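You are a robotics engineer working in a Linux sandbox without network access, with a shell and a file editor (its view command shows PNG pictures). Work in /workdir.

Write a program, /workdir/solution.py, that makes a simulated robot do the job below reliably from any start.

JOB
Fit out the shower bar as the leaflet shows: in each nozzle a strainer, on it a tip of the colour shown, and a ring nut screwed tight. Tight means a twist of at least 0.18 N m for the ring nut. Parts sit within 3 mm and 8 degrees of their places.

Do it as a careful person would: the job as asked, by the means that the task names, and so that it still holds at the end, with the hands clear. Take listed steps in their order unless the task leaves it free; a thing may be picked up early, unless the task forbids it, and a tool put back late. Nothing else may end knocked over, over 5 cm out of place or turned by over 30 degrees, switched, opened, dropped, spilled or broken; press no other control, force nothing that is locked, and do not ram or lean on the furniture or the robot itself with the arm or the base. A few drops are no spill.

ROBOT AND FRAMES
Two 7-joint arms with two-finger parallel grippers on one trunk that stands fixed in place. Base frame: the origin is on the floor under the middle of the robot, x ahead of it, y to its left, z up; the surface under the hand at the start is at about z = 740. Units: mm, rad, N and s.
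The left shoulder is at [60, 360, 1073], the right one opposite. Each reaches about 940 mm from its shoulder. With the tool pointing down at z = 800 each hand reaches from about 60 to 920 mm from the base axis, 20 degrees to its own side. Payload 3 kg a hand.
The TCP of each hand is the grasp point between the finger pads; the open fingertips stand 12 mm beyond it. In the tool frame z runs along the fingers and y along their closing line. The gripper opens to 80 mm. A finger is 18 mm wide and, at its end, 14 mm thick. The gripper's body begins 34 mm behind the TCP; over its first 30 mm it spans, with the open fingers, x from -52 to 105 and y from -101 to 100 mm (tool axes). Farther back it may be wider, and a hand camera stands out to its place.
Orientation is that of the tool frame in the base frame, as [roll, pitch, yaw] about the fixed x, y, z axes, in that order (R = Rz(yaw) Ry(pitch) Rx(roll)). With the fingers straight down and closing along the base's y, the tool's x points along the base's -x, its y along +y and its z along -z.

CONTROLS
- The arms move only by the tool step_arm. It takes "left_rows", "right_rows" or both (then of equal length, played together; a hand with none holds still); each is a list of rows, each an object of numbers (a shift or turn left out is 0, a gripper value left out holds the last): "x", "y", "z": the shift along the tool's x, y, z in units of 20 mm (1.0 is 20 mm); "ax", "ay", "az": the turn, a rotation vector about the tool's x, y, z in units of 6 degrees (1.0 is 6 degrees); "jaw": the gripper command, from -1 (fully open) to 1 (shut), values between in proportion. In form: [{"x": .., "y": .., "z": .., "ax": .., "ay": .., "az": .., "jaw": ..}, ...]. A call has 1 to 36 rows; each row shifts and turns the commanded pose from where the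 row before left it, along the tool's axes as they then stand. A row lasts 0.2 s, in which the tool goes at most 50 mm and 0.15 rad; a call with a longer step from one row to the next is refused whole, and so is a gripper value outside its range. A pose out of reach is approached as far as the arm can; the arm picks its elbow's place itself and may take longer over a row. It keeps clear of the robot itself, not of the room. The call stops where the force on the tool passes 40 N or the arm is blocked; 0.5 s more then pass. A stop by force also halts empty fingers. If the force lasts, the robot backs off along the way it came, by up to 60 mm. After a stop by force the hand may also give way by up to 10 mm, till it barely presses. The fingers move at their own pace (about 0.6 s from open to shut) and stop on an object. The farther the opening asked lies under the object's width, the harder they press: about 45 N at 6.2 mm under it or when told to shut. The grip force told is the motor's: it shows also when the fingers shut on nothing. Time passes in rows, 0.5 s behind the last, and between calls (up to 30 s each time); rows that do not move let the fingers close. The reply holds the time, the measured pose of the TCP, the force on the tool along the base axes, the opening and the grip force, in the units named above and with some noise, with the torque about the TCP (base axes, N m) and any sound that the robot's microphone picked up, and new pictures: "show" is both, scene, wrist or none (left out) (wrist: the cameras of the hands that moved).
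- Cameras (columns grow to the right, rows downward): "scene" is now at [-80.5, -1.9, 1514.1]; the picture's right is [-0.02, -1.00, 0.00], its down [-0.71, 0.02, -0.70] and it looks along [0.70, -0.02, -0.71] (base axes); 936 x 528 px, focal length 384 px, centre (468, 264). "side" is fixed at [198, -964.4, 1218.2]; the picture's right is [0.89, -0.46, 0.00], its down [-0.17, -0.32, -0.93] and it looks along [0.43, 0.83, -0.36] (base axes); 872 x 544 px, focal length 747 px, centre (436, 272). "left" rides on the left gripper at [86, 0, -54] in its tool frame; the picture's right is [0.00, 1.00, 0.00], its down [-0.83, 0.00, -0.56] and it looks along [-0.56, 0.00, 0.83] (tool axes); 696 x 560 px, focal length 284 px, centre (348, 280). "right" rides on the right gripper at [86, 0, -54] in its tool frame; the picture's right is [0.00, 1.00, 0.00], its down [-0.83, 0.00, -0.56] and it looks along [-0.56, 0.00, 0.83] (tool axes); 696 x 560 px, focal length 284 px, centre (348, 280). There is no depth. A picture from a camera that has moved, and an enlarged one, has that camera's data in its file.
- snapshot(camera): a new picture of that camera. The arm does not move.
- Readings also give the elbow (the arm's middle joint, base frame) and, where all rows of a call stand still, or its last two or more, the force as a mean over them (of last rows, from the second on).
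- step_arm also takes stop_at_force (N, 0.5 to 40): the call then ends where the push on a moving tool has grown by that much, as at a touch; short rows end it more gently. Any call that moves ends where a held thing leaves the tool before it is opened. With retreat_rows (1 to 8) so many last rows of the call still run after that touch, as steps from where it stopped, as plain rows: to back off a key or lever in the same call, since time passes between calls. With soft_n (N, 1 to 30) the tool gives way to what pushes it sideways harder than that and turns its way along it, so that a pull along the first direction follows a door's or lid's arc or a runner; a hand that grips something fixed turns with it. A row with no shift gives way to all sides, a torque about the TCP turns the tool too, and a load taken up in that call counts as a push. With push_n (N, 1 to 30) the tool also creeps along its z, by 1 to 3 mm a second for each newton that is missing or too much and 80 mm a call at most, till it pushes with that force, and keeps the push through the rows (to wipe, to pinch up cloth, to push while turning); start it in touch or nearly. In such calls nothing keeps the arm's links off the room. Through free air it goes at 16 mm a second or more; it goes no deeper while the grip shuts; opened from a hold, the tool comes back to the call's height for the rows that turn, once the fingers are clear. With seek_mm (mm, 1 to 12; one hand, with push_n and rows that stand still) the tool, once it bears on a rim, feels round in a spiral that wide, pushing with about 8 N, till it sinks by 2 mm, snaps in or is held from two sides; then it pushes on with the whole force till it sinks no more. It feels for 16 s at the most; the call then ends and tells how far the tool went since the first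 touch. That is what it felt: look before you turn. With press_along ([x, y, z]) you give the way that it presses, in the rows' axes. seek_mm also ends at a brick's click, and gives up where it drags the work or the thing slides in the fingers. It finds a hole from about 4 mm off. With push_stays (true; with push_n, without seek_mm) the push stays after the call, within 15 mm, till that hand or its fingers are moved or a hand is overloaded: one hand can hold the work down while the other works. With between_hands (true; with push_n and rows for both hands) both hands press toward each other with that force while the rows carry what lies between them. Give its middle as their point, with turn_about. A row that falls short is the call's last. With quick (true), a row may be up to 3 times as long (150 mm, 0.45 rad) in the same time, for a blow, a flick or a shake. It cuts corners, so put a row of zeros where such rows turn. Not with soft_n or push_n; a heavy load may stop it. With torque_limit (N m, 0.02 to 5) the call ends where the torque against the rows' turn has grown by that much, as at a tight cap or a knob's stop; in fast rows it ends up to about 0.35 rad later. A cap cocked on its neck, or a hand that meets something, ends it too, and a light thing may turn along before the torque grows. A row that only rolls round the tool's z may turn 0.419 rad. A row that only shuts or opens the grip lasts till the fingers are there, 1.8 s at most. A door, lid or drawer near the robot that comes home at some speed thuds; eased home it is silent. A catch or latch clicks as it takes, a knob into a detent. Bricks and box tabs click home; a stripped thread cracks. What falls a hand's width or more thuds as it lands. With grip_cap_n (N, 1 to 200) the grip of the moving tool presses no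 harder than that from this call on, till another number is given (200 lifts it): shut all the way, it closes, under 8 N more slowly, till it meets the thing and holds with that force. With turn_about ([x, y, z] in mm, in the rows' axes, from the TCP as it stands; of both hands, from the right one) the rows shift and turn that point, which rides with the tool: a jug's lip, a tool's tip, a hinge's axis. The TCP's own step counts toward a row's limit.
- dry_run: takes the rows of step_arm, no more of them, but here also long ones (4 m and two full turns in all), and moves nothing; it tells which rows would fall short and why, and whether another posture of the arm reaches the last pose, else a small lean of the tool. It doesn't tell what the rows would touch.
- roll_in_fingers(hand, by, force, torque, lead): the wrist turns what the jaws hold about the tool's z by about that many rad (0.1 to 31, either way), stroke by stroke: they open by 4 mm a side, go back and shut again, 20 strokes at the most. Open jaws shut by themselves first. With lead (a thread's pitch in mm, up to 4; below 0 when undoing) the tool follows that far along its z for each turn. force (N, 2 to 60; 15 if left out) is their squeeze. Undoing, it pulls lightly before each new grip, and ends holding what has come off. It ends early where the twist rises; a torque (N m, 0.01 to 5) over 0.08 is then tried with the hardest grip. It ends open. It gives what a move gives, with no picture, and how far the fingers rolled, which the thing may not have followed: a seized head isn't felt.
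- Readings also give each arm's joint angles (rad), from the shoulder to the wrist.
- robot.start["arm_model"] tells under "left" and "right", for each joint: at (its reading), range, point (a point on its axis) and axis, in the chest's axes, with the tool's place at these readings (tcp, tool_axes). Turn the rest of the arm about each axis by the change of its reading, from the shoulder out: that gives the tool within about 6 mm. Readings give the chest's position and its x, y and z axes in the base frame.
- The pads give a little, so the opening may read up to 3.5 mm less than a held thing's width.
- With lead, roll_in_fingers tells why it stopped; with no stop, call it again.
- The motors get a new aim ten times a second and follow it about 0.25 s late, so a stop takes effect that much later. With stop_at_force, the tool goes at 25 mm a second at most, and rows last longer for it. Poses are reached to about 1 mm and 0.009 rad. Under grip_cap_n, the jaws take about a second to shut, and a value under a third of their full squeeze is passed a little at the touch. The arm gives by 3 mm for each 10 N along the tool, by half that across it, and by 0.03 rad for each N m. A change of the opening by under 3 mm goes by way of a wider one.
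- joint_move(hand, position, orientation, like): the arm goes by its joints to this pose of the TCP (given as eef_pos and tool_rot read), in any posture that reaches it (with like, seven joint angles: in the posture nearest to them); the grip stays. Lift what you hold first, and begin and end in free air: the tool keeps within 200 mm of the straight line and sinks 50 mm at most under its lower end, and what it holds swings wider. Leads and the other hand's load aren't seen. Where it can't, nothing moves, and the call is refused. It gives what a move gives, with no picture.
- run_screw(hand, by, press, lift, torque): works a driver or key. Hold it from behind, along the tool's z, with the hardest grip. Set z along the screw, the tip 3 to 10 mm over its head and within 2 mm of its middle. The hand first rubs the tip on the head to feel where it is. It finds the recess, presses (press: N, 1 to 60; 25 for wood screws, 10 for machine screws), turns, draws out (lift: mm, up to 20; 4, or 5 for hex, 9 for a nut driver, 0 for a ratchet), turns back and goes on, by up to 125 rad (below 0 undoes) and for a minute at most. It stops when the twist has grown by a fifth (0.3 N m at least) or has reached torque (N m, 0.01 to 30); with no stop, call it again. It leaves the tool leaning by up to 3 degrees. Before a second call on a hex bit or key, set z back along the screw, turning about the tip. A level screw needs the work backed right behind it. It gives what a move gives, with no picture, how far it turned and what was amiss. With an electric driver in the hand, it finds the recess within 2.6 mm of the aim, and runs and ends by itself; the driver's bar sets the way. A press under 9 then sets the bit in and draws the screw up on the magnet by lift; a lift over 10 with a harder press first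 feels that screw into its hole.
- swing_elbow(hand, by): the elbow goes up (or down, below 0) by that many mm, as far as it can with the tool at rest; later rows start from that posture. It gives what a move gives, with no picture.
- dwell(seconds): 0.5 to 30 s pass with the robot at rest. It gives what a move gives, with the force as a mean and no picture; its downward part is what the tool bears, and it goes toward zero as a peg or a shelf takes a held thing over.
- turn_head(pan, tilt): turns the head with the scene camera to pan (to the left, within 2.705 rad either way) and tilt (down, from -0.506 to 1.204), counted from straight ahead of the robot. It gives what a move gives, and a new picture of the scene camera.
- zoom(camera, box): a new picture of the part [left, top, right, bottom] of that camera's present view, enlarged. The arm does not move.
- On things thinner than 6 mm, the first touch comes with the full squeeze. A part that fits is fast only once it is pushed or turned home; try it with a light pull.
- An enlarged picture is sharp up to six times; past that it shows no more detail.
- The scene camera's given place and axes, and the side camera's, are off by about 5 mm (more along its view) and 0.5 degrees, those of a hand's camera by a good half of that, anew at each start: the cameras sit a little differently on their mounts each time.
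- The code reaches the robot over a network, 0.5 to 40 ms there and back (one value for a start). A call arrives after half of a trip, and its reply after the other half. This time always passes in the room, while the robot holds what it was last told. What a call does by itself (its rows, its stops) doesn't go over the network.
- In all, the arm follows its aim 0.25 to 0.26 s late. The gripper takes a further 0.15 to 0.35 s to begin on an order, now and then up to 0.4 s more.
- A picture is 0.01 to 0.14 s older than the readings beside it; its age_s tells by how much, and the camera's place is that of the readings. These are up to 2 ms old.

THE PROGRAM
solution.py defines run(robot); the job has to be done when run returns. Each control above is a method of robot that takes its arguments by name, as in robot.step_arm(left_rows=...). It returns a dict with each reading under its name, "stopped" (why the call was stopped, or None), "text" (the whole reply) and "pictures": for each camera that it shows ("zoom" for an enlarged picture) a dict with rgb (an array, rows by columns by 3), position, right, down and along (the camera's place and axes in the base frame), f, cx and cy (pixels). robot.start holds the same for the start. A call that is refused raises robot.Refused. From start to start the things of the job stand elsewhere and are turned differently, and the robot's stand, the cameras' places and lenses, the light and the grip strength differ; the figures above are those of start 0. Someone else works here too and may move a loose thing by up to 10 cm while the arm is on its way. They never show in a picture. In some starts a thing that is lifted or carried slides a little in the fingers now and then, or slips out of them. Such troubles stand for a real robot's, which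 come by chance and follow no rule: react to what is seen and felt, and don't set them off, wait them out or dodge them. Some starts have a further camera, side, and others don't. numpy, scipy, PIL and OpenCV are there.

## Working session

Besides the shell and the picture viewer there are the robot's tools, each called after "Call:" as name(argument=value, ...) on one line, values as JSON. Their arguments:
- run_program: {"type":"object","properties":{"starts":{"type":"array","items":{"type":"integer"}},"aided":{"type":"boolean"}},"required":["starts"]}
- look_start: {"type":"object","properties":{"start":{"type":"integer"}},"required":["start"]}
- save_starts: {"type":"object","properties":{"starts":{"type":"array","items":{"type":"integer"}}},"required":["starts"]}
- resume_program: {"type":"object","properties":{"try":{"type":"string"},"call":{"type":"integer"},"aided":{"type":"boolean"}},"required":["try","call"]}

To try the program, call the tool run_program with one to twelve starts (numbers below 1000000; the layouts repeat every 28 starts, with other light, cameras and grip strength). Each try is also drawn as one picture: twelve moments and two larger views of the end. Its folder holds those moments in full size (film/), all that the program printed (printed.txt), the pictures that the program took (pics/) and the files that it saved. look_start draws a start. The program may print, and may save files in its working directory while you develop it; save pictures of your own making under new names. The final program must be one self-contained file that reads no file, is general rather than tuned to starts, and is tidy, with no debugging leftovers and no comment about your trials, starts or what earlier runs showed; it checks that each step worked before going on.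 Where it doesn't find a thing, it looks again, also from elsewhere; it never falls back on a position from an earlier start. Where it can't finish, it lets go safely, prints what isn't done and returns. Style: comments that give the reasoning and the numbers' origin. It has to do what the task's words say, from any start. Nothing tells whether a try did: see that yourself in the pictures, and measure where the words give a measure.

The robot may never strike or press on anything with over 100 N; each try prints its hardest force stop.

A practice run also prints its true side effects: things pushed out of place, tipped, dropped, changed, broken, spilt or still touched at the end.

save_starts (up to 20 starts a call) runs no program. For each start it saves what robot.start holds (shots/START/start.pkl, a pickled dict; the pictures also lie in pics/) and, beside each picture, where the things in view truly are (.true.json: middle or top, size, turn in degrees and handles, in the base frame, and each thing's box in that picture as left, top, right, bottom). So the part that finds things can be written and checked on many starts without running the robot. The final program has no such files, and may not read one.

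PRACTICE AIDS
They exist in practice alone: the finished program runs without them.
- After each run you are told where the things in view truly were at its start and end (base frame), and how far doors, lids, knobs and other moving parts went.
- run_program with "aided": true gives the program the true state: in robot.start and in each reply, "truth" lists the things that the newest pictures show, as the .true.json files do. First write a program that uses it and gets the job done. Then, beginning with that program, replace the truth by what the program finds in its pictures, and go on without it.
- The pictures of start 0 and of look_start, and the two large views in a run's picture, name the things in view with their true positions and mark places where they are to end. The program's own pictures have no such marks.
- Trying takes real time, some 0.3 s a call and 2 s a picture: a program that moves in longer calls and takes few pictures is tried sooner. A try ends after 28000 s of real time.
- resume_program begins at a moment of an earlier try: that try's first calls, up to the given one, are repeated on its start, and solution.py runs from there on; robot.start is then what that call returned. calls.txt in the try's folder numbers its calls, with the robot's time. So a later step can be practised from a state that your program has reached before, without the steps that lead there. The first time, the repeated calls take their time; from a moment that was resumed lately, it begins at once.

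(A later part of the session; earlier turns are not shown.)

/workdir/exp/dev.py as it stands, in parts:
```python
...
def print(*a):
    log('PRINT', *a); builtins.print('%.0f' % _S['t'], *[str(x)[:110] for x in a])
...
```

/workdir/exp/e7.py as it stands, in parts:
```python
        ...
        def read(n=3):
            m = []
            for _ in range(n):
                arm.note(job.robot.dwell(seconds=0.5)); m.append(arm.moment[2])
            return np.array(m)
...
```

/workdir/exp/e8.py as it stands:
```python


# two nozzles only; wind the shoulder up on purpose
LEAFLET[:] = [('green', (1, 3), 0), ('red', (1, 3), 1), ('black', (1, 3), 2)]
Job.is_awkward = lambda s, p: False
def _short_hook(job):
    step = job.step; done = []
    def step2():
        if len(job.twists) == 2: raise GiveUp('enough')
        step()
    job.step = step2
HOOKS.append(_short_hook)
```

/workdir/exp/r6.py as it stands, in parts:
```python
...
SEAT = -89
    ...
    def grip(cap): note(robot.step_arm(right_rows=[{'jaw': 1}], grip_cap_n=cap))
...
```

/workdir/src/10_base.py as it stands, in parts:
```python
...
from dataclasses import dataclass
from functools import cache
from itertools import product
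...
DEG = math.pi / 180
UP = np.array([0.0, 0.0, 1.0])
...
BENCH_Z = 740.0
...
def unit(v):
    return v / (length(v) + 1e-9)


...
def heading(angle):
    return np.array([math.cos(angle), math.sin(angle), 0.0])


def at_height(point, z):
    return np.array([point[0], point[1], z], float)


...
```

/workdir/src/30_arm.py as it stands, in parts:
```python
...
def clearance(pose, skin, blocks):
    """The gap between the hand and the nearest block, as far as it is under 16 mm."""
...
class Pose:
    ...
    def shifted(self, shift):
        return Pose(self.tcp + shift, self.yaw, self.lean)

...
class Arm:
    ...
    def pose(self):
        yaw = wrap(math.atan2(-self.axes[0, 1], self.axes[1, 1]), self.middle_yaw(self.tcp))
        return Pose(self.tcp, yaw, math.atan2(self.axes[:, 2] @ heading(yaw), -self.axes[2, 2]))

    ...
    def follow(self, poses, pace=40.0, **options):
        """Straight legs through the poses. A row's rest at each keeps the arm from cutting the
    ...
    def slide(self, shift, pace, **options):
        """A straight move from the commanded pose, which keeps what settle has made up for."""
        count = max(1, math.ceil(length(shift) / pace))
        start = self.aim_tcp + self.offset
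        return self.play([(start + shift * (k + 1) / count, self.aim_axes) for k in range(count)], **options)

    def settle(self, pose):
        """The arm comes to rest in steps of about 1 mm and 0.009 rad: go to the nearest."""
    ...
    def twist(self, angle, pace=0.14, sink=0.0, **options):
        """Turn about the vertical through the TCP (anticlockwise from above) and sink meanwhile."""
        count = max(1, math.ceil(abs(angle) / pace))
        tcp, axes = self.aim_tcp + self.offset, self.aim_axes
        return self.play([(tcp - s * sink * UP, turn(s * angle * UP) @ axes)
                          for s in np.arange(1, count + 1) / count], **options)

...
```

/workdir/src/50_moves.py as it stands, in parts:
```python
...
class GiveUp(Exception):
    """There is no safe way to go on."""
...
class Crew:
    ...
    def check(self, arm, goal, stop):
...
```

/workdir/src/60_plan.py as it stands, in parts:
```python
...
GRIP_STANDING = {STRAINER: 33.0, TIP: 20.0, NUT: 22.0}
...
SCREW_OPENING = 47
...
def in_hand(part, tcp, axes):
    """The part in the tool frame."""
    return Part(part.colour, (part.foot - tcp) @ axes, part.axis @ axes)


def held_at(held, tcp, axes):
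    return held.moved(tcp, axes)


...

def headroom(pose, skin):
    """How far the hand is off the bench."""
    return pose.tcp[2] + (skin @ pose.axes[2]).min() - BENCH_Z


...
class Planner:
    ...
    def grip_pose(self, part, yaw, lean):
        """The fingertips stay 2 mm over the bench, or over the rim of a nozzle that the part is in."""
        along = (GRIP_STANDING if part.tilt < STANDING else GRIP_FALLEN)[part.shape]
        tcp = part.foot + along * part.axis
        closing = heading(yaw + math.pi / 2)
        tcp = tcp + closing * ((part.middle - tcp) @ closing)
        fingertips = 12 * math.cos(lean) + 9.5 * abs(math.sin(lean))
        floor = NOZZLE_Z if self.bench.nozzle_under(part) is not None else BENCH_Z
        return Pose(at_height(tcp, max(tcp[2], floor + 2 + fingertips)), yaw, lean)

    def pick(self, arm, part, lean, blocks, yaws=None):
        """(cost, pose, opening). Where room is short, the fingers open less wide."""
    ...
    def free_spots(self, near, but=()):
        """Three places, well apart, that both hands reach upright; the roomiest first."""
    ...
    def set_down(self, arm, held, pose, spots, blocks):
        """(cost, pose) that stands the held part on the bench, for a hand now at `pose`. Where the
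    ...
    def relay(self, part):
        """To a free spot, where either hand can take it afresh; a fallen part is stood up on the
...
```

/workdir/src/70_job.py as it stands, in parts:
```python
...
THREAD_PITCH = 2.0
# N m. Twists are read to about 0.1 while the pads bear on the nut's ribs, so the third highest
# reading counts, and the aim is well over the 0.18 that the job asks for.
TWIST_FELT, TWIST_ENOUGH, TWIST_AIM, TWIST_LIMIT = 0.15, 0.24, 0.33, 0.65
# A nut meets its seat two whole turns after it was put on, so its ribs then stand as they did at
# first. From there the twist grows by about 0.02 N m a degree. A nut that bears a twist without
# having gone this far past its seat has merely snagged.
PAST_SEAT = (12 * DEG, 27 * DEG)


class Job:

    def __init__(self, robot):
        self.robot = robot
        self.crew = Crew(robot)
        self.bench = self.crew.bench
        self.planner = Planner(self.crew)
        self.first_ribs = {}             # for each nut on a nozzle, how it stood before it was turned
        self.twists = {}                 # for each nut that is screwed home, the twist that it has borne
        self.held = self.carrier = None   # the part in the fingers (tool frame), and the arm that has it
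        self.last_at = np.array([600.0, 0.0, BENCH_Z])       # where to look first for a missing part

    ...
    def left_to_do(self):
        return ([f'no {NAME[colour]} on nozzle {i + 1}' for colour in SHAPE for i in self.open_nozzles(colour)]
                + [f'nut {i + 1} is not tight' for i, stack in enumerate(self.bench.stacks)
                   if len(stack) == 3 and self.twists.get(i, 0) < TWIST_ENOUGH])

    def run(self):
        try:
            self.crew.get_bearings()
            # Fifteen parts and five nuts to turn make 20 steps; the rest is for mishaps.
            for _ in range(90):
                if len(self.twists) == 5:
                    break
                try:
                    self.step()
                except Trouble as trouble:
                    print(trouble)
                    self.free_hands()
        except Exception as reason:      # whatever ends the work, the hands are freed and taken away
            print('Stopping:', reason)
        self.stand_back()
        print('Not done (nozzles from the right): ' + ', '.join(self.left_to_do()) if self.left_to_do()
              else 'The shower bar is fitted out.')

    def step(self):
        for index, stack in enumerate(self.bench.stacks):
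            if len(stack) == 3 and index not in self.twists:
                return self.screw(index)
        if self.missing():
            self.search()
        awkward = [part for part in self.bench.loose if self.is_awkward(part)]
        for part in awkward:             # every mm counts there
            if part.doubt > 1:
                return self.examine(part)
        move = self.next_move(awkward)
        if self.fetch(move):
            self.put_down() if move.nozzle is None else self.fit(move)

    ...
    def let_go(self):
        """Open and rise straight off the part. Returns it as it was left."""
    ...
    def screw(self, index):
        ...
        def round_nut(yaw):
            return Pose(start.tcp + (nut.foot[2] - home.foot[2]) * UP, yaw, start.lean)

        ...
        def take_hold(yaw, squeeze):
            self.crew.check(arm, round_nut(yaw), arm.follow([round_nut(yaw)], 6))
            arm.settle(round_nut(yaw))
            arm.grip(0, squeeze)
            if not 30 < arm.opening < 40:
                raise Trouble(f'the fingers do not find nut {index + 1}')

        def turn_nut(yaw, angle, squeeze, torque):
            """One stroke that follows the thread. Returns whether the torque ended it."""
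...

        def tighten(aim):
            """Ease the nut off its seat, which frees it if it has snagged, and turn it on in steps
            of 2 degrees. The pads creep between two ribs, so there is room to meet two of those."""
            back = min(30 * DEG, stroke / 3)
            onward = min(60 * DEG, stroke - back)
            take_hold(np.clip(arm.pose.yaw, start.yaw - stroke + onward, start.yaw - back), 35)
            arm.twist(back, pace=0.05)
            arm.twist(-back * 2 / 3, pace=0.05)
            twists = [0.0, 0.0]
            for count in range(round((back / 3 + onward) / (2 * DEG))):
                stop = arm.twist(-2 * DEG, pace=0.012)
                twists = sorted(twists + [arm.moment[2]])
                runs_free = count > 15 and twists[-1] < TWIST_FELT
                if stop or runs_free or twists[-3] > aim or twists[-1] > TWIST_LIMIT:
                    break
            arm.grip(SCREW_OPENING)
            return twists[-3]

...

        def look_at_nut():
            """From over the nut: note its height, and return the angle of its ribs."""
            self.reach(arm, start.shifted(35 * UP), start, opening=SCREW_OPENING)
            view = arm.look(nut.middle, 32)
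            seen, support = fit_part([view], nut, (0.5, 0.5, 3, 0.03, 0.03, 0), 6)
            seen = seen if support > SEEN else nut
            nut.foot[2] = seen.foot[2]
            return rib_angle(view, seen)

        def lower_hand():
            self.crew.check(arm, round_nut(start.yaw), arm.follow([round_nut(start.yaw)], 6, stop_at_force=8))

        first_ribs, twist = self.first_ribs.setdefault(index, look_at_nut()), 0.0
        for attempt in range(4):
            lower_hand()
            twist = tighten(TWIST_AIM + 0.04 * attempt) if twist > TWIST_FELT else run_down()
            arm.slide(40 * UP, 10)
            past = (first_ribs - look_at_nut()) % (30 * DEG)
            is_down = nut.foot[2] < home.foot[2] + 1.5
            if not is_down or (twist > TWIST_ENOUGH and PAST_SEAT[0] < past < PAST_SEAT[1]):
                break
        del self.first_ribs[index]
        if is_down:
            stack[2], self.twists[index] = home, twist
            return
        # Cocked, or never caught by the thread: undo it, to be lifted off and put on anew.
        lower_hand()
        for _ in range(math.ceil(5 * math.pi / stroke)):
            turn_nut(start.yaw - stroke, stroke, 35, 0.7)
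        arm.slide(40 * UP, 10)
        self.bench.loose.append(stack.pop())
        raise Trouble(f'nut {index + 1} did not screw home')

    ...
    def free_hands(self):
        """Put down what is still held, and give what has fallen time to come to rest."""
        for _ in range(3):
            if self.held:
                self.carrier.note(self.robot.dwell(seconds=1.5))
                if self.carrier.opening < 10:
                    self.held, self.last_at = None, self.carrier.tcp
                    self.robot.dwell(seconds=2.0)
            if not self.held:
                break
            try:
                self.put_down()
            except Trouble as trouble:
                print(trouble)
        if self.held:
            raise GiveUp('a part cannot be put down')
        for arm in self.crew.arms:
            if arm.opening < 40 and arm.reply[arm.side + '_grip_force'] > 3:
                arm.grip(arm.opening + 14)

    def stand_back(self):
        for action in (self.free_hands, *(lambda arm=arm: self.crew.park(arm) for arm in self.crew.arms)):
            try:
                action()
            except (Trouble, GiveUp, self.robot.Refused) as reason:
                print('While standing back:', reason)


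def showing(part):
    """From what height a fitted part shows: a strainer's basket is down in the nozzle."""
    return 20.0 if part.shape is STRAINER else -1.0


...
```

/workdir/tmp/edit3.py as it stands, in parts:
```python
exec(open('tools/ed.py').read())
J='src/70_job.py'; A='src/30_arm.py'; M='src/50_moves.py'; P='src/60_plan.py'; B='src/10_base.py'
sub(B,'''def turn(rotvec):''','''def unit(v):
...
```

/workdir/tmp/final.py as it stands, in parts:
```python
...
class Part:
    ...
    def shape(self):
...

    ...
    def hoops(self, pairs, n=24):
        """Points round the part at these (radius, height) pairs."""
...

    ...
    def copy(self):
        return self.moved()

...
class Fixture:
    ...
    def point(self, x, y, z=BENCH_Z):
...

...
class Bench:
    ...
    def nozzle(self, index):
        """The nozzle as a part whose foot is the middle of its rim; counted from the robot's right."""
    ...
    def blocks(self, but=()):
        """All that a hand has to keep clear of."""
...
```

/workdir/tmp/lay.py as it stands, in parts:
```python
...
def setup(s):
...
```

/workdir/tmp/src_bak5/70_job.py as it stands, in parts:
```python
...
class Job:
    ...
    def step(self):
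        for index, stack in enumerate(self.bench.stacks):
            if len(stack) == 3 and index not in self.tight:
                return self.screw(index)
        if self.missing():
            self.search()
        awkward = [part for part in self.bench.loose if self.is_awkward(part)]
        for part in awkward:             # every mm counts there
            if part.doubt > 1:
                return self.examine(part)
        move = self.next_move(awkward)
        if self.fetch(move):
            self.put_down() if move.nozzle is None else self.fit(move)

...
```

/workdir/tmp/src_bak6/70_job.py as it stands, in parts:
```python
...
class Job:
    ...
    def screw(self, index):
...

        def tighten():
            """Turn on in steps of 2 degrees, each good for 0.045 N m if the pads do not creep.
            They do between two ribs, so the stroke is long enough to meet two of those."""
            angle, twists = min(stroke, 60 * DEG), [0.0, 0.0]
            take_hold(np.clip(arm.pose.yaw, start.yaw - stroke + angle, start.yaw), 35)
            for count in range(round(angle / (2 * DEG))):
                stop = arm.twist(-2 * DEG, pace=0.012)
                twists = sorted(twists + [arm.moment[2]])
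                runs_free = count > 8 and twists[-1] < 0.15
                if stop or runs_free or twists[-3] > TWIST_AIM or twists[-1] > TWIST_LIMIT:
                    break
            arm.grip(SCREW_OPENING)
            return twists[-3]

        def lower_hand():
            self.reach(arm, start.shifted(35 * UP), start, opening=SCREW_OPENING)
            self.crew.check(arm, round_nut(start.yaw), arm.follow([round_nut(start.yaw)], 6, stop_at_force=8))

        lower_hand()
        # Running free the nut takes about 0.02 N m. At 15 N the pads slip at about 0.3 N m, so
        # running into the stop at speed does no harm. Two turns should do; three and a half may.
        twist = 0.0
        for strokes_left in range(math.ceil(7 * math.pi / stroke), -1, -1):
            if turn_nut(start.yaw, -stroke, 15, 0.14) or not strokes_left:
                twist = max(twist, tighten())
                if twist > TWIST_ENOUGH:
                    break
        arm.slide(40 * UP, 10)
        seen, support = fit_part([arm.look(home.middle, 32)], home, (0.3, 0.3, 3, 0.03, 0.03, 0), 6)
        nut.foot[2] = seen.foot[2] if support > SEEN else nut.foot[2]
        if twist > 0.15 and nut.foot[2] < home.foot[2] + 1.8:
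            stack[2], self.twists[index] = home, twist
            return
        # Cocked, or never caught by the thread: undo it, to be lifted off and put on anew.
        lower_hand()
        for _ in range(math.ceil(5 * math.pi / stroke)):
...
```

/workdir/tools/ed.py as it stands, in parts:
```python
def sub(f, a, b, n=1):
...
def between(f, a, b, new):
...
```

```bash
cd /workdir && python3 - <<'EOF'
exec(open('tools/ed.py').read())
f='src/70_job.py'
between(f, "# N m. Twists are read", "class Job:", '''# N m. Twists are read to about 0.1 while the pads bear on the nut's ribs, so the third highest
# reading counts, and the aim is well over the 0.18 that the job asks for.
TWIST_FELT, TWIST_AIM, TWIST_LIMIT = 0.15, 0.33, 0.65
# A nut meets its seat two whole turns after it was put on, so its ribs then stand as they did at
# first. From there the twist grows by about 0.02 N m a degree. A nut that bears a twist without
# having gone this far past its seat has merely snagged on the tip's flange.
PAST_SEAT = (12 * DEG, 27 * DEG)


''')
sub(f, "        self.twists = {}                 # for each nut that is screwed home, the twist that it has borne\n        self.held = self.carrier = None   #",
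       "        self.tight = {}                  # for each nut that is screwed down, whether it is tight\n        self.held = self.carrier = None  #")
sub(f, "if len(stack) == 3 and self.twists.get(i, 0) < TWIST_ENOUGH])", "if len(stack) == 3 and not self.tight.get(i)])")
sub(f, "if len(self.twists) == 5:", "if len(self.tight) == 5:")
sub(f, "index not in self.twists:", "index not in self.tight:")
between(f, "        def tighten(aim):", "        def look_at_nut():", '''        def tighten():
            """Turn on in steps of 2 degrees, and return whether the nut has borne the twist. The
            pads creep between two ribs, so there is room to meet two of those."""
            onward = min(70 * DEG, stroke)
            take_hold(max(arm.pose.yaw, start.yaw - stroke + onward), 35)
            twists, borne = [0.0, 0.0], False
            for count in range(round(onward / (2 * DEG))):
                stop = arm.twist(-2 * DEG, pace=0.012)
                twists = sorted(twists + [arm.moment[2]])
                borne = twists[-3] > TWIST_AIM or twists[-1] > TWIST_LIMIT
                runs_free = count > 10 and twists[-1] < TWIST_FELT
                if stop or borne or runs_free:
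                    break
            arm.grip(SCREW_OPENING)
            return borne

        def run_down():
            """Running free the nut takes about 0.02 N m. At 15 N the pads slip at about 0.3 N m, so
            meeting the seat at speed does no harm. Two turns should do; three and a half may."""
            return any(turn_nut(start.yaw, -stroke, 15, 0.14) and tighten()
                       for _ in range(math.ceil(7 * math.pi / stroke))) or tighten()

        def clear_snag():
            """Ease the nut and turn the tip a little, holding it by what stands out of the nut."""
            back = min(50 * DEG, stroke)
            turn_nut(start.yaw - back, back, 35, UNDO_LIMIT)
            fingertips = 12 * math.cos(start.lean) + 9.5 * abs(math.sin(start.lean))
            round_tip = round_nut(start.yaw).shifted((NUT.height - GRIP_STANDING[NUT] + 2 + fingertips) * UP)
            self.crew.check(arm, round_tip, arm.follow([round_tip], 6))
            arm.settle(round_tip)
            arm.grip(0, 10)
            arm.twist(-12 * DEG, pace=0.04)
            arm.grip(SCREW_OPENING)

''')
between(f, "        first_ribs, twist = self.first_ribs.setdefault", "        # Cocked, or never caught", '''        first_ribs = self.first_ribs.setdefault(index, look_at_nut())
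        for attempt in range(5):
            lower_hand()
            if attempt:
                clear_snag()
                lower_hand()
            borne = run_down()
            arm.slide(40 * UP, 10)
            past = (first_ribs - look_at_nut()) % (30 * DEG)
            is_down, is_tight = nut.foot[2] < home.foot[2] + 1.5, borne and PAST_SEAT[0] < past < PAST_SEAT[1]
            if is_tight or not is_down:
                break
        del self.first_ribs[index]
        if is_down:
            stack[2], self.tight[index] = home, is_tight
            return
''')
sub(f, "turn_nut(start.yaw - stroke, stroke, 35, 0.7)", "turn_nut(start.yaw - stroke, stroke, 35, UNDO_LIMIT)")
sub(f, "TWIST_FELT, TWIST_AIM, TWIST_LIMIT = 0.15, 0.33, 0.65", "TWIST_FELT, TWIST_AIM, TWIST_LIMIT, UNDO_LIMIT = 0.15, 0.33, 0.65, 1.0")
sub(f, '''        if self.held:
            raise GiveUp('a part cannot be put down')
''', '''        if self.held:
            raise GiveUp('a part cannot be put down')
''')
between(f, "    def stand_back(self):", "def showing(part):", '''    def lower_held(self):
        """The last resort: lower what is still held onto whatever is below, and let go at the touch."""
        if self.held:
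            self.carrier.slide((BENCH_Z - self.carrier.tcp[2]) * UP, 5, stop_at_force=3)
            self.let_go()

    def stand_back(self):
        for action in (self.free_hands, self.lower_held, *(partial(self.crew.park, arm) for arm in self.crew.arms)):
            try:
                action()
            except (Trouble, GiveUp, self.robot.Refused) as reason:
                print('While standing back:', reason)


''')
sub('src/10_base.py', "from functools import cache", "from functools import cache, partial")
# shared helper for the fingertips' depth
sub(f, '''            fingertips = 12 * math.cos(start.lean) + 9.5 * abs(math.sin(start.lean))
            round_tip = round_nut(start.yaw).shifted((NUT.height - GRIP_STANDING[NUT] + 2 + fingertips) * UP)
''', '''            round_tip = round_nut(start.yaw).shifted((NUT.height - GRIP_STANDING[NUT] + 2 + fingertips(start.lean)) * UP)
''')
g='src/60_plan.py'
sub(g, "        fingertips = 12 * math.cos(lean) + 9.5 * abs(math.sin(lean))\n", "")
sub(g, "floor + 2 + fingertips))", "floor + 2 + fingertips(lean)))")
sub(g, "def headroom(pose, skin):", '''def fingertips(lean):
    """How far they reach below the TCP."""
    return 12 * math.cos(lean) + 9.5 * abs(math.sin(lean))


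def headroom(pose, skin):''')
for h in ('exp/torq.py','exp/e8.py'):
    s=open(h).read().replace('job.twists','job.tight'); open(h,'w').write(s)
EOF
sed -n '/    def screw/,/    # --- when something/p' src/70_job.py; cat tools/lib.py; cat tmp/lay.py | head -30
```

```text
    def screw(self, index):
        """Run the nut down with a light grip, tighten it with a firm one, and see that it is home."""
        stack, home = self.bench.stacks[index], Part('black', self.bench.nozzle(index).foot + NUT_TIGHT * UP, UP)
        nut, plan = stack[2], self.planner.strokes(index)
        if plan is None:
            raise GiveUp(f'no hand can turn nut {index + 1}')
        arm, start, stroke = plan

        def round_nut(yaw):
            return Pose(start.tcp + (nut.foot[2] - home.foot[2]) * UP, yaw, start.lean)

        def height_after(angle):
            return np.clip(nut.foot[2] + THREAD_PITCH * angle / (2 * math.pi), home.foot[2], NOZZLE_Z + SEAT[NUT])

        def take_hold(yaw, squeeze):
            self.crew.check(arm, round_nut(yaw), arm.follow([round_nut(yaw)], 6))
            arm.settle(round_nut(yaw))
            arm.grip(0, squeeze)
            if not 30 < arm.opening < 40:
                raise Trouble(f'the fingers do not find nut {index + 1}')

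        def turn_nut(yaw, angle, squeeze, torque):
            """One stroke that follows the thread. Returns whether the torque ended it."""
            take_hold(yaw, squeeze)
            stop = arm.twist(angle, sink=nut.foot[2] - height_after(angle), torque_limit=torque)
            nut.foot[2] = height_after(arm.pose.yaw - yaw)
            arm.grip(SCREW_OPENING)
            return 'torque' in (stop or '')

        def tighten():
            """Turn on in steps of 2 degrees, and return whether the nut has borne the twist. The
            pads creep between two ribs, so there is room to meet two of those."""
            onward = min(70 * DEG, stroke)
            take_hold(max(arm.pose.yaw, start.yaw - stroke + onward), 35)
            twists, borne = [0.0, 0.0], False
            for count in range(round(onward / (2 * DEG))):
                stop = arm.twist(-2 * DEG, pace=0.012)
                twists = sorted(twists + [arm.moment[2]])
                borne = twists[-3] > TWIST_AIM or twists[-1] > TWIST_LIMIT
                runs_free = count > 10 and twists[-1] < TWIST_FELT
                if stop or borne or runs_free:
                    break
            arm.grip(SCREW_OPENING)
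            return borne

        def run_down():
            """Running free the nut takes about 0.02 N m. At 15 N the pads slip at about 0.3 N m, so
            meeting the seat at speed does no harm. Two turns should do; three and a half may."""
            return any(turn_nut(start.yaw, -stroke, 15, 0.14) and tighten()
                       for _ in range(math.ceil(7 * math.pi / stroke))) or tighten()

        def clear_snag():
            """Ease the nut and turn the tip a little, holding it by what stands out of the nut."""
            back = min(50 * DEG, stroke)
            turn_nut(start.yaw - back, back, 35, UNDO_LIMIT)
            round_tip = round_nut(start.yaw).shifted((NUT.height - GRIP_STANDING[NUT] + 2 + fingertips(start.lean)) * UP)
            self.crew.check(arm, round_tip, arm.follow([round_tip], 6))
            arm.settle(round_tip)
            arm.grip(0, 10)
            arm.twist(-12 * DEG, pace=0.04)
            arm.grip(SCREW_OPENING)

        def look_at_nut():
            """From over the nut: note its height, and return the angle of its ribs."""
            self.reach(arm, start.shifted(35 * UP), start, opening=SCREW_OPENING)
            view = arm.look(nut.middle, 32)
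            seen, support = fit_part([view], nut, (0.5, 0.5, 3, 0.03, 0.03, 0), 6)
            seen = seen if support > SEEN else nut
            nut.foot[2] = seen.foot[2]
            return rib_angle(view, seen)

        def lower_hand():
            self.crew.check(arm, round_nut(start.yaw), arm.follow([round_nut(start.yaw)], 6, stop_at_force=8))

        first_ribs = self.first_ribs.setdefault(index, look_at_nut())
        for attempt in range(5):
            lower_hand()
            if attempt:
                clear_snag()
                lower_hand()
            borne = run_down()
            arm.slide(40 * UP, 10)
            past = (first_ribs - look_at_nut()) % (30 * DEG)
            is_down, is_tight = nut.foot[2] < home.foot[2] + 1.5, borne and PAST_SEAT[0] < past < PAST_SEAT[1]
            if is_tight or not is_down:
                break
        del self.first_ribs[index]
        if is_down:
            stack[2], self.tight[index] = home, is_tight
            return
        # Cocked, or never caught by the thread: undo it, to be lifted off and put on anew.
        lower_hand()
        for _ in range(math.ceil(5 * math.pi / stroke)):
            turn_nut(start.yaw - stroke, stroke, 35, UNDO_LIMIT)
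        arm.slide(40 * UP, 10)
        self.bench.loose.append(stack.pop())
        raise Trouble(f'nut {index + 1} did not screw home')

    # --- when something has gone wrong ---
import glob, json, pickle, sys, os
os.chdir('/workdir')
for f in sorted(glob.glob('src/*.py')):
    exec(compile(open(f).read(), f, 'exec'))
np.set_printoptions(precision=2, suppress=True, linewidth=170)
def load_pic(path):
    c = json.load(open(path[:-4] + '.json')); c['rgb'] = cv2.imread(path)[..., ::-1].copy(); return c
def cam_of(p):
    return Camera(np.array(p['position'], float), np.stack([p['right'], p['down'], p['along']], 1), float(p['f']), np.array([p['cx'], p['cy']], float))
def draw(view, parts, above=-1.0, img=None, col=(255, 0, 255), gain=1.0):
    img = np.clip(view.rgb[..., ::-1] * gain, 0, 255).astype(np.uint8).copy() if img is None else img
    for part in parts:
        m = find_marks(view, part, 0.3, 0, above)
        for uv in view.camera.project(m.points):
            cv2.circle(img, tuple(np.round((uv - .5) * 8).astype(int).tolist()), 9, col, -1, cv2.LINE_AA, 3)
    return img
sys.path.insert(0, 'tools')
from mont import mont
def view_of(d):
    v = View(cv2.imdecode(d['png'], 1), Camera(*d['cam']), d['wood'])
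    v.hidden = np.unpackbits(d['hidden'])[:v.hidden.size].reshape(v.hidden.shape) > 0
    return v
def groups(starts, tag, run='009'):
    out = []
    for s in starts:
        last = None
        for d in pickle.load(open(f'runs/{run}_start{s}/data.pkl', 'rb'))['data']:
            if d['tag'] == tag:
                if last != d['id'] or len(out[-1]) == 3: out.append([])
                out[-1].append(d); d['start'] = s
            last = d['id'] if d['tag'] == tag else None
    return out
exec(open('/workdir/tools/lib.py').read())
class R: pass
def setup(s):
    r=R();r.start=pickle.load(open(f'/workdir/shots/{s}/start.pkl','rb'))
    j=Job(r);c=j.crew
    for a in c.arms: a.wood=wood_tint(a.view(r.start['pictures'][a.side],80))
    views=[a.view(r.start['pictures'][a.side],80) for a in c.arms]
    b=c.bench;b.find_bar(views);b.find_leaflet_and_holder(views)
    b.bar=Fixture(np.array([b.holder.centre[0]//50*50+120,round((b.bar.centre[1]-30)/50)*50+30,740.]),0.)
    for a in c.arms: a.wall_y=b.bar.centre[1]+WALL_Y
    T={}
    for cam in('scene','left','right','side'):
        if os.path.exists(f'/workdir/shots/{s}/pics/000_{cam}.true.json'):
            for t_ in json.load(open(f'/workdir/shots/{s}/pics/000_{cam}.true.json'))['things']:T[(t_['name'],*t_['centre'])]=t_
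    tips=['red','red','yellow','yellow','blue']
    for t_ in T.values():
        col={'nozzle strainer':'green','ring nut':'black'}.get(t_['name']) or (tips.pop(0) if t_['name']=='nozzle tip' else None)
        if col: b.loose.append(Part(col,at_height(t_['centre'],740),UP))
    return j,T
if __name__=='__main__':
    import matplotlib
```

```bash
cd /workdir && cat > tmp/t10.py <<'EOF'
# offline: fallen parts (also upside down) near a filled bar -> relays needed
exec(open('/workdir/tmp/lay.py').read().split("if __name__")[0])
import time
def _p(p): return 'None' if p is None else 'y%.0f l%.0f' % (p.yaw / DEG, p.lean / DEG)
rng=np.random.default_rng(int(sys.argv[2]))
j,T=setup(int(sys.argv[1])); b=j.bench
b.loose=[p for p in b.loose if p.colour=='black'][:2]
for i in range(5):
    for c in ('green','red')+(('black',) if i!=1 else ()): b.stacks[i].append(Part(c,b.nozzle(i).foot+SEAT[SHAPE[c]]*UP,UP))
for k in range(int(sys.argv[3])):
    col,t=[('black',180),('black',90),('red',102),('green',80),('black',0)][k%5]; t*=DEG
    while True:
        at=b.bar.point(rng.uniform(-150,100),rng.uniform(-330,330)); a=rng.uniform(0,6.28)
        p=Part(col,at_height(at,760),math.sin(t)*heading(a)+math.cos(t)*UP)
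        pts=p.hoops(p.shape.section); p.foot[2]+=740-pts[:,2].min()
        if min(bl.clearance(p.hoops(p.shape.section)) for bl in b.blocks())>0: break
    out=[];t0=time.time();p0=p
    for n in range(5):
        b.loose.append(p); m=j.planner.relay(p); b.loose.remove(p)
        if not m.arm: out.append('NONE');break
        held=in_hand(p,m.pick.tcp,m.pick.axes);put=j.planner.set_down(m.arm,held,m.pick,j.planner.free_spots(p.foot),b.blocks())[1]
        p=held_at(held,put.tcp,put.axes); drop=p.hoops(p.shape.section)[:,2].min()-740
        out.append('%s[%s>%s t%.0f d%.1f c%.0f]'%(m.arm.side[0],_p(m.pick),_p(put),p.tilt/DEG,drop,m.cost))
        if p.tilt<RIGHTS_ITSELF[p.shape]+5*DEG: break
        tt=(180 if p.tilt>150*DEG else {'black':90,'red':102,'green':80}[col])*DEG
        p=Part(col,p.foot.copy(),math.sin(tt)*unit(p.axis*LEVEL+1e-6)+math.cos(tt)*UP); p.foot[2]+=740-p.hoops(p.shape.section)[:,2].min()
    print(col,'t%.0f'%(t/DEG),(p0.middle-b.bar.centre)[:2].round(),'%.0f'%(a/DEG),*out,'%.0fs'%(time.time()-t0),flush=True)
EOF
nproc; (python3 tmp/t10.py 2 1 20 > tmp/o1.txt 2>&1 & python3 tmp/t10.py 7 2 20 > tmp/o2.txt 2>&1 & python3 tmp/t8.py 0 2 7 12 > tmp/o3.txt 2>&1 & wait); cat tmp/o1.txt tmp/o2.txt | cut -c1-200; cut -c1-330 tmp/o3.txt
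```

```text
2
black t180 [-22. 297.] 52 l[y75 l-52>y-105 l33 t95 d0.0 c33] l[y-105 l-52>y-210 l36 t2 d0.0 c17] 3s
black t90 [ 45. -64.] 198 r[y0 l-2>y180 l-2 t90 d0.0 c27] r[y198 l28>y60 l-56 t6 d0.0 c18] 24s
red t102 [-154.  165.] 194 l[y-166 l-8>y-30 l4 t90 d0.0 c24] l[y-30 l-52>y-210 l36 t14 d0.0 c21] 3s
green t80 [-73. 207.] 109 l[y-180 l0>y30 l0 t80 d0.0 c23] l[y-221 l20>y-45 l-60 t0 d0.0 c16] 12s
black t0 [ -37. -242.] 145 r[y90 l0>y90 l0 t0 d0.0 c9] 1s
black t180 [ -99. -157.] 270 r[y120 l-52>y90 l33 t95 d0.0 c33] r[y90 l-52>y195 l36 t2 d0.0 c17] 5s
black t90 [-67. -11.] 353 r[y32 l7>y60 l7 t90 d0.0 c28] r[y201 l28>y60 l-56 t6 d0.0 c18] 22s
red t102 [ -70. -226.] 349 r[y-11 l4>y60 l16 t90 d0.0 c25] l[y-120 l28>y-135 l-56 t18 d0.4 c23] 5s
green t80 [ -34. -266.] 224 r[y44 l12>y60 l-64 t4 d0.0 c25] 1s
black t0 [-140.   19.] 165 r[y30 l0>y30 l0 t0 d0.0 c8] 0s
black t180 [-134.   93.] 307 l[y-90 l-48>y-105 l37 t95 d0.4 c33] l[y-105 l-52>y-225 l36 t2 d0.0 c17] 4s
black t90 [  51. -216.] 289 r[y-1 l2>y90 l2 t90 d-0.0 c25] r[y200 l28>y45 l-56 t6 d0.0 c18] 10s
red t102 [ -96. -285.] 308 r[y128 l28>y45 l-56 t18 d0.4 c22] 4s
green t80 [ 48. 252.] 170 l[y-85 l0>y75 l0 t80 d0.0 c23] l[y-30 l-48>y-210 l32 t0 d0.0 c16] 6s
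black t0 [ -81. -325.] 232 r[y0 l0>y0 l0 t0 d0.0 c8] 0s
black t180 [ 30. 221.] 101 l[y-90 l16>y-120 l-54 t110 d0.0 c39] l[y60 l-52>y-210 l36 t2 d0.0 c17] 4s
black t90 [-92.  80.] 290 l[y-28 l-0>y0 l-0 t90 d0.0 c23] r[y-42 l-52>y210 l36 t2 d0.0 c17] 13s
red t102 [-134.  109.] 331 l[y-127 l-0>y-135 l-0 t102 d0.1 c23] l[y-37 l-52>y-210 l36 t14 d0.0 c21] 10s
green t80 [ 47. 239.] 238 l[y-83 l8>y15 l8 t80 d-0.0 c25] l[y-24 l-52>y-210 l28 t0 d0.0 c16] 4s
black t0 [  58. -289.] 297 r[y0 l0>y0 l0 t0 d0.0 c8] 0s
black t180 [-103. -294.] 99 r[y-45 l-52>y105 l33 t95 d0.0 c33] r[y105 l-52>y210 l36 t2 d0.0 c17] 2s
black t90 [-53. 118.] 152 r[y152 l-40>y225 l38 t12 d0.0 c25] 1s
red t102 [  4. 299.] 246 l[y-114 l-12>y-15 l0 t90 d0.0 c24] l[y-15 l-52>y-210 l36 t14 d0.0 c21] 4s
green t80 [ -62. -192.] 124 l[y-42 l36>y-15 l-44 t13 d0.0 c21] r[y75 l-52>y210 l28 t0 d0.0 c16] 18s
black t0 [-22. 258.] 279 l[y-30 l0>y-30 l0 t0 d0.0 c8] 0s
black t180 [  23. -259.] 38 r[y-90 l-52>y105 l33 t95 d0.0 c33] r[y105 l-52>y210 l36 t2 d0.0 c17] 3s
black t90 [ 52. 102.] 146 l[y-0 l12>y-180 l12 t90 d0.0 c37] l[y-34 l-52>y-210 l36 t2 d0.0 c17] 21s
red t102 [-49. 252.] 221 l[y-11 l-0>y75 l-0 t102 d0.0 c23] l[y-53 l-52>y-210 l36 t14 d0.0 c21] 15s
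green t80 [ 51. -18.] 249 r[y3 l5>y150 l5 t80 d0.0 c33] r[y37 l-52>y210 l28 t0 d0.0 c16] 18s
black t0 [-65.  15.] 78 l[y-15 l14>y-15 l14 t0 d0.0 c11] 2s
black t180 [-125. -305.] 253 r[y-15 l-52>y105 l33 t95 d0.0 c33] r[y105 l-52>y210 l36 t2 d0.0 c17] 2s
black t90 [-29. 251.] 301 l[y-59 l0>y-15 l0 t90 d0.0 c23] l[y-15 l-52>y-210 l36 t2 d0.0 c17] 3s
red t102 [-63. 307.] 213 l[y33 l-4>y-150 l-16 t90 d0.0 c26] l[y30 l-52>y-210 l36 t14 d0.0 c21] 3s
green t80 [ 47. -44.] 71 r[y0 l4>y-45 l4 t80 d0.0 c24] r[y26 l-52>y210 l28 t0 d0.0 c16] 18s
black t0 [-107. -210.] 217 r[y15 l0>y15 l0 t0 d0.0 c8] 0s
black t180 [-122. -317.] 300 r[y-15 l-52>y105 l33 t95 d0.0 c33] r[y105 l-52>y210 l36 t2 d0.0 c17] 1s
black t90 [-138.  -32.] 176 l[y-4 l28>y-60 l-56 t6 d0.0 c18] 1s
red t102 [30. 42.] 222 NONE 11s
green t80 [-21. 324.] 82 l[y82 l-52>y-195 l28 t0 d0.0 c16] 1s
black t0 [-147. -134.] 4 r[y15 l0>y15 l0 t0 d0.0 c8] 0s
2.220446049250313e-16
start 0 15: Rred[ 822. -215.](y0 l0 9) r0 r1 l4 l3 l2(y-15 l14>y-30 l14 4) r0 l4 r1 r3 r2 r0 r1 l4 r2 l3 4s
start 2 15: Rblu[ 747. -147.](y180 l-6 15) r0 r1 l4 l3 l2(y-15 l14>y-30 l14 4) r0 l4 r1 r3 r2 r0 r2 l4 r1 l3(y-15 l21>y-30 l21 5) 49s
start 7 15: Rgre[740.  14.](y-180 l-5 9) Rred[736. -43.](y-180 l-7 11) Rbla[822. -37.](y0 l14 11) r0 l4 l3 l2(y-90 l14>y-30 l14 4) l1(y-30 l28>y-30 l28 7) r0 l4 r1 r3 r2 r0 r1 r2 l4 l3 22s
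start 12 15: Rgre[785.  45.](y0 l7 10) Rred[889.  94.](y8 l33 35) Rbla[896. -71.](y9 l35 35) r0 r1 r2 r3(y45 l14>y30 l14 4) l4(y-90 l7>y-15 l7 6) r0 l4 r1 r3(y30 l14>y30 l14 4) r2(y0 l7>y15 l7 3) r0 r1 l4 Sl14/133 r2 Sr14/133 r3(y0 l14>y30 l14 4) Sr28/105 30s
```

```bash
cd /workdir && cat src/*.py exp/dev.py exp/drop.py > solution.py && python3 -c "import ast;ast.parse(open('solution.py').read())"
```

```text
(no output)
```

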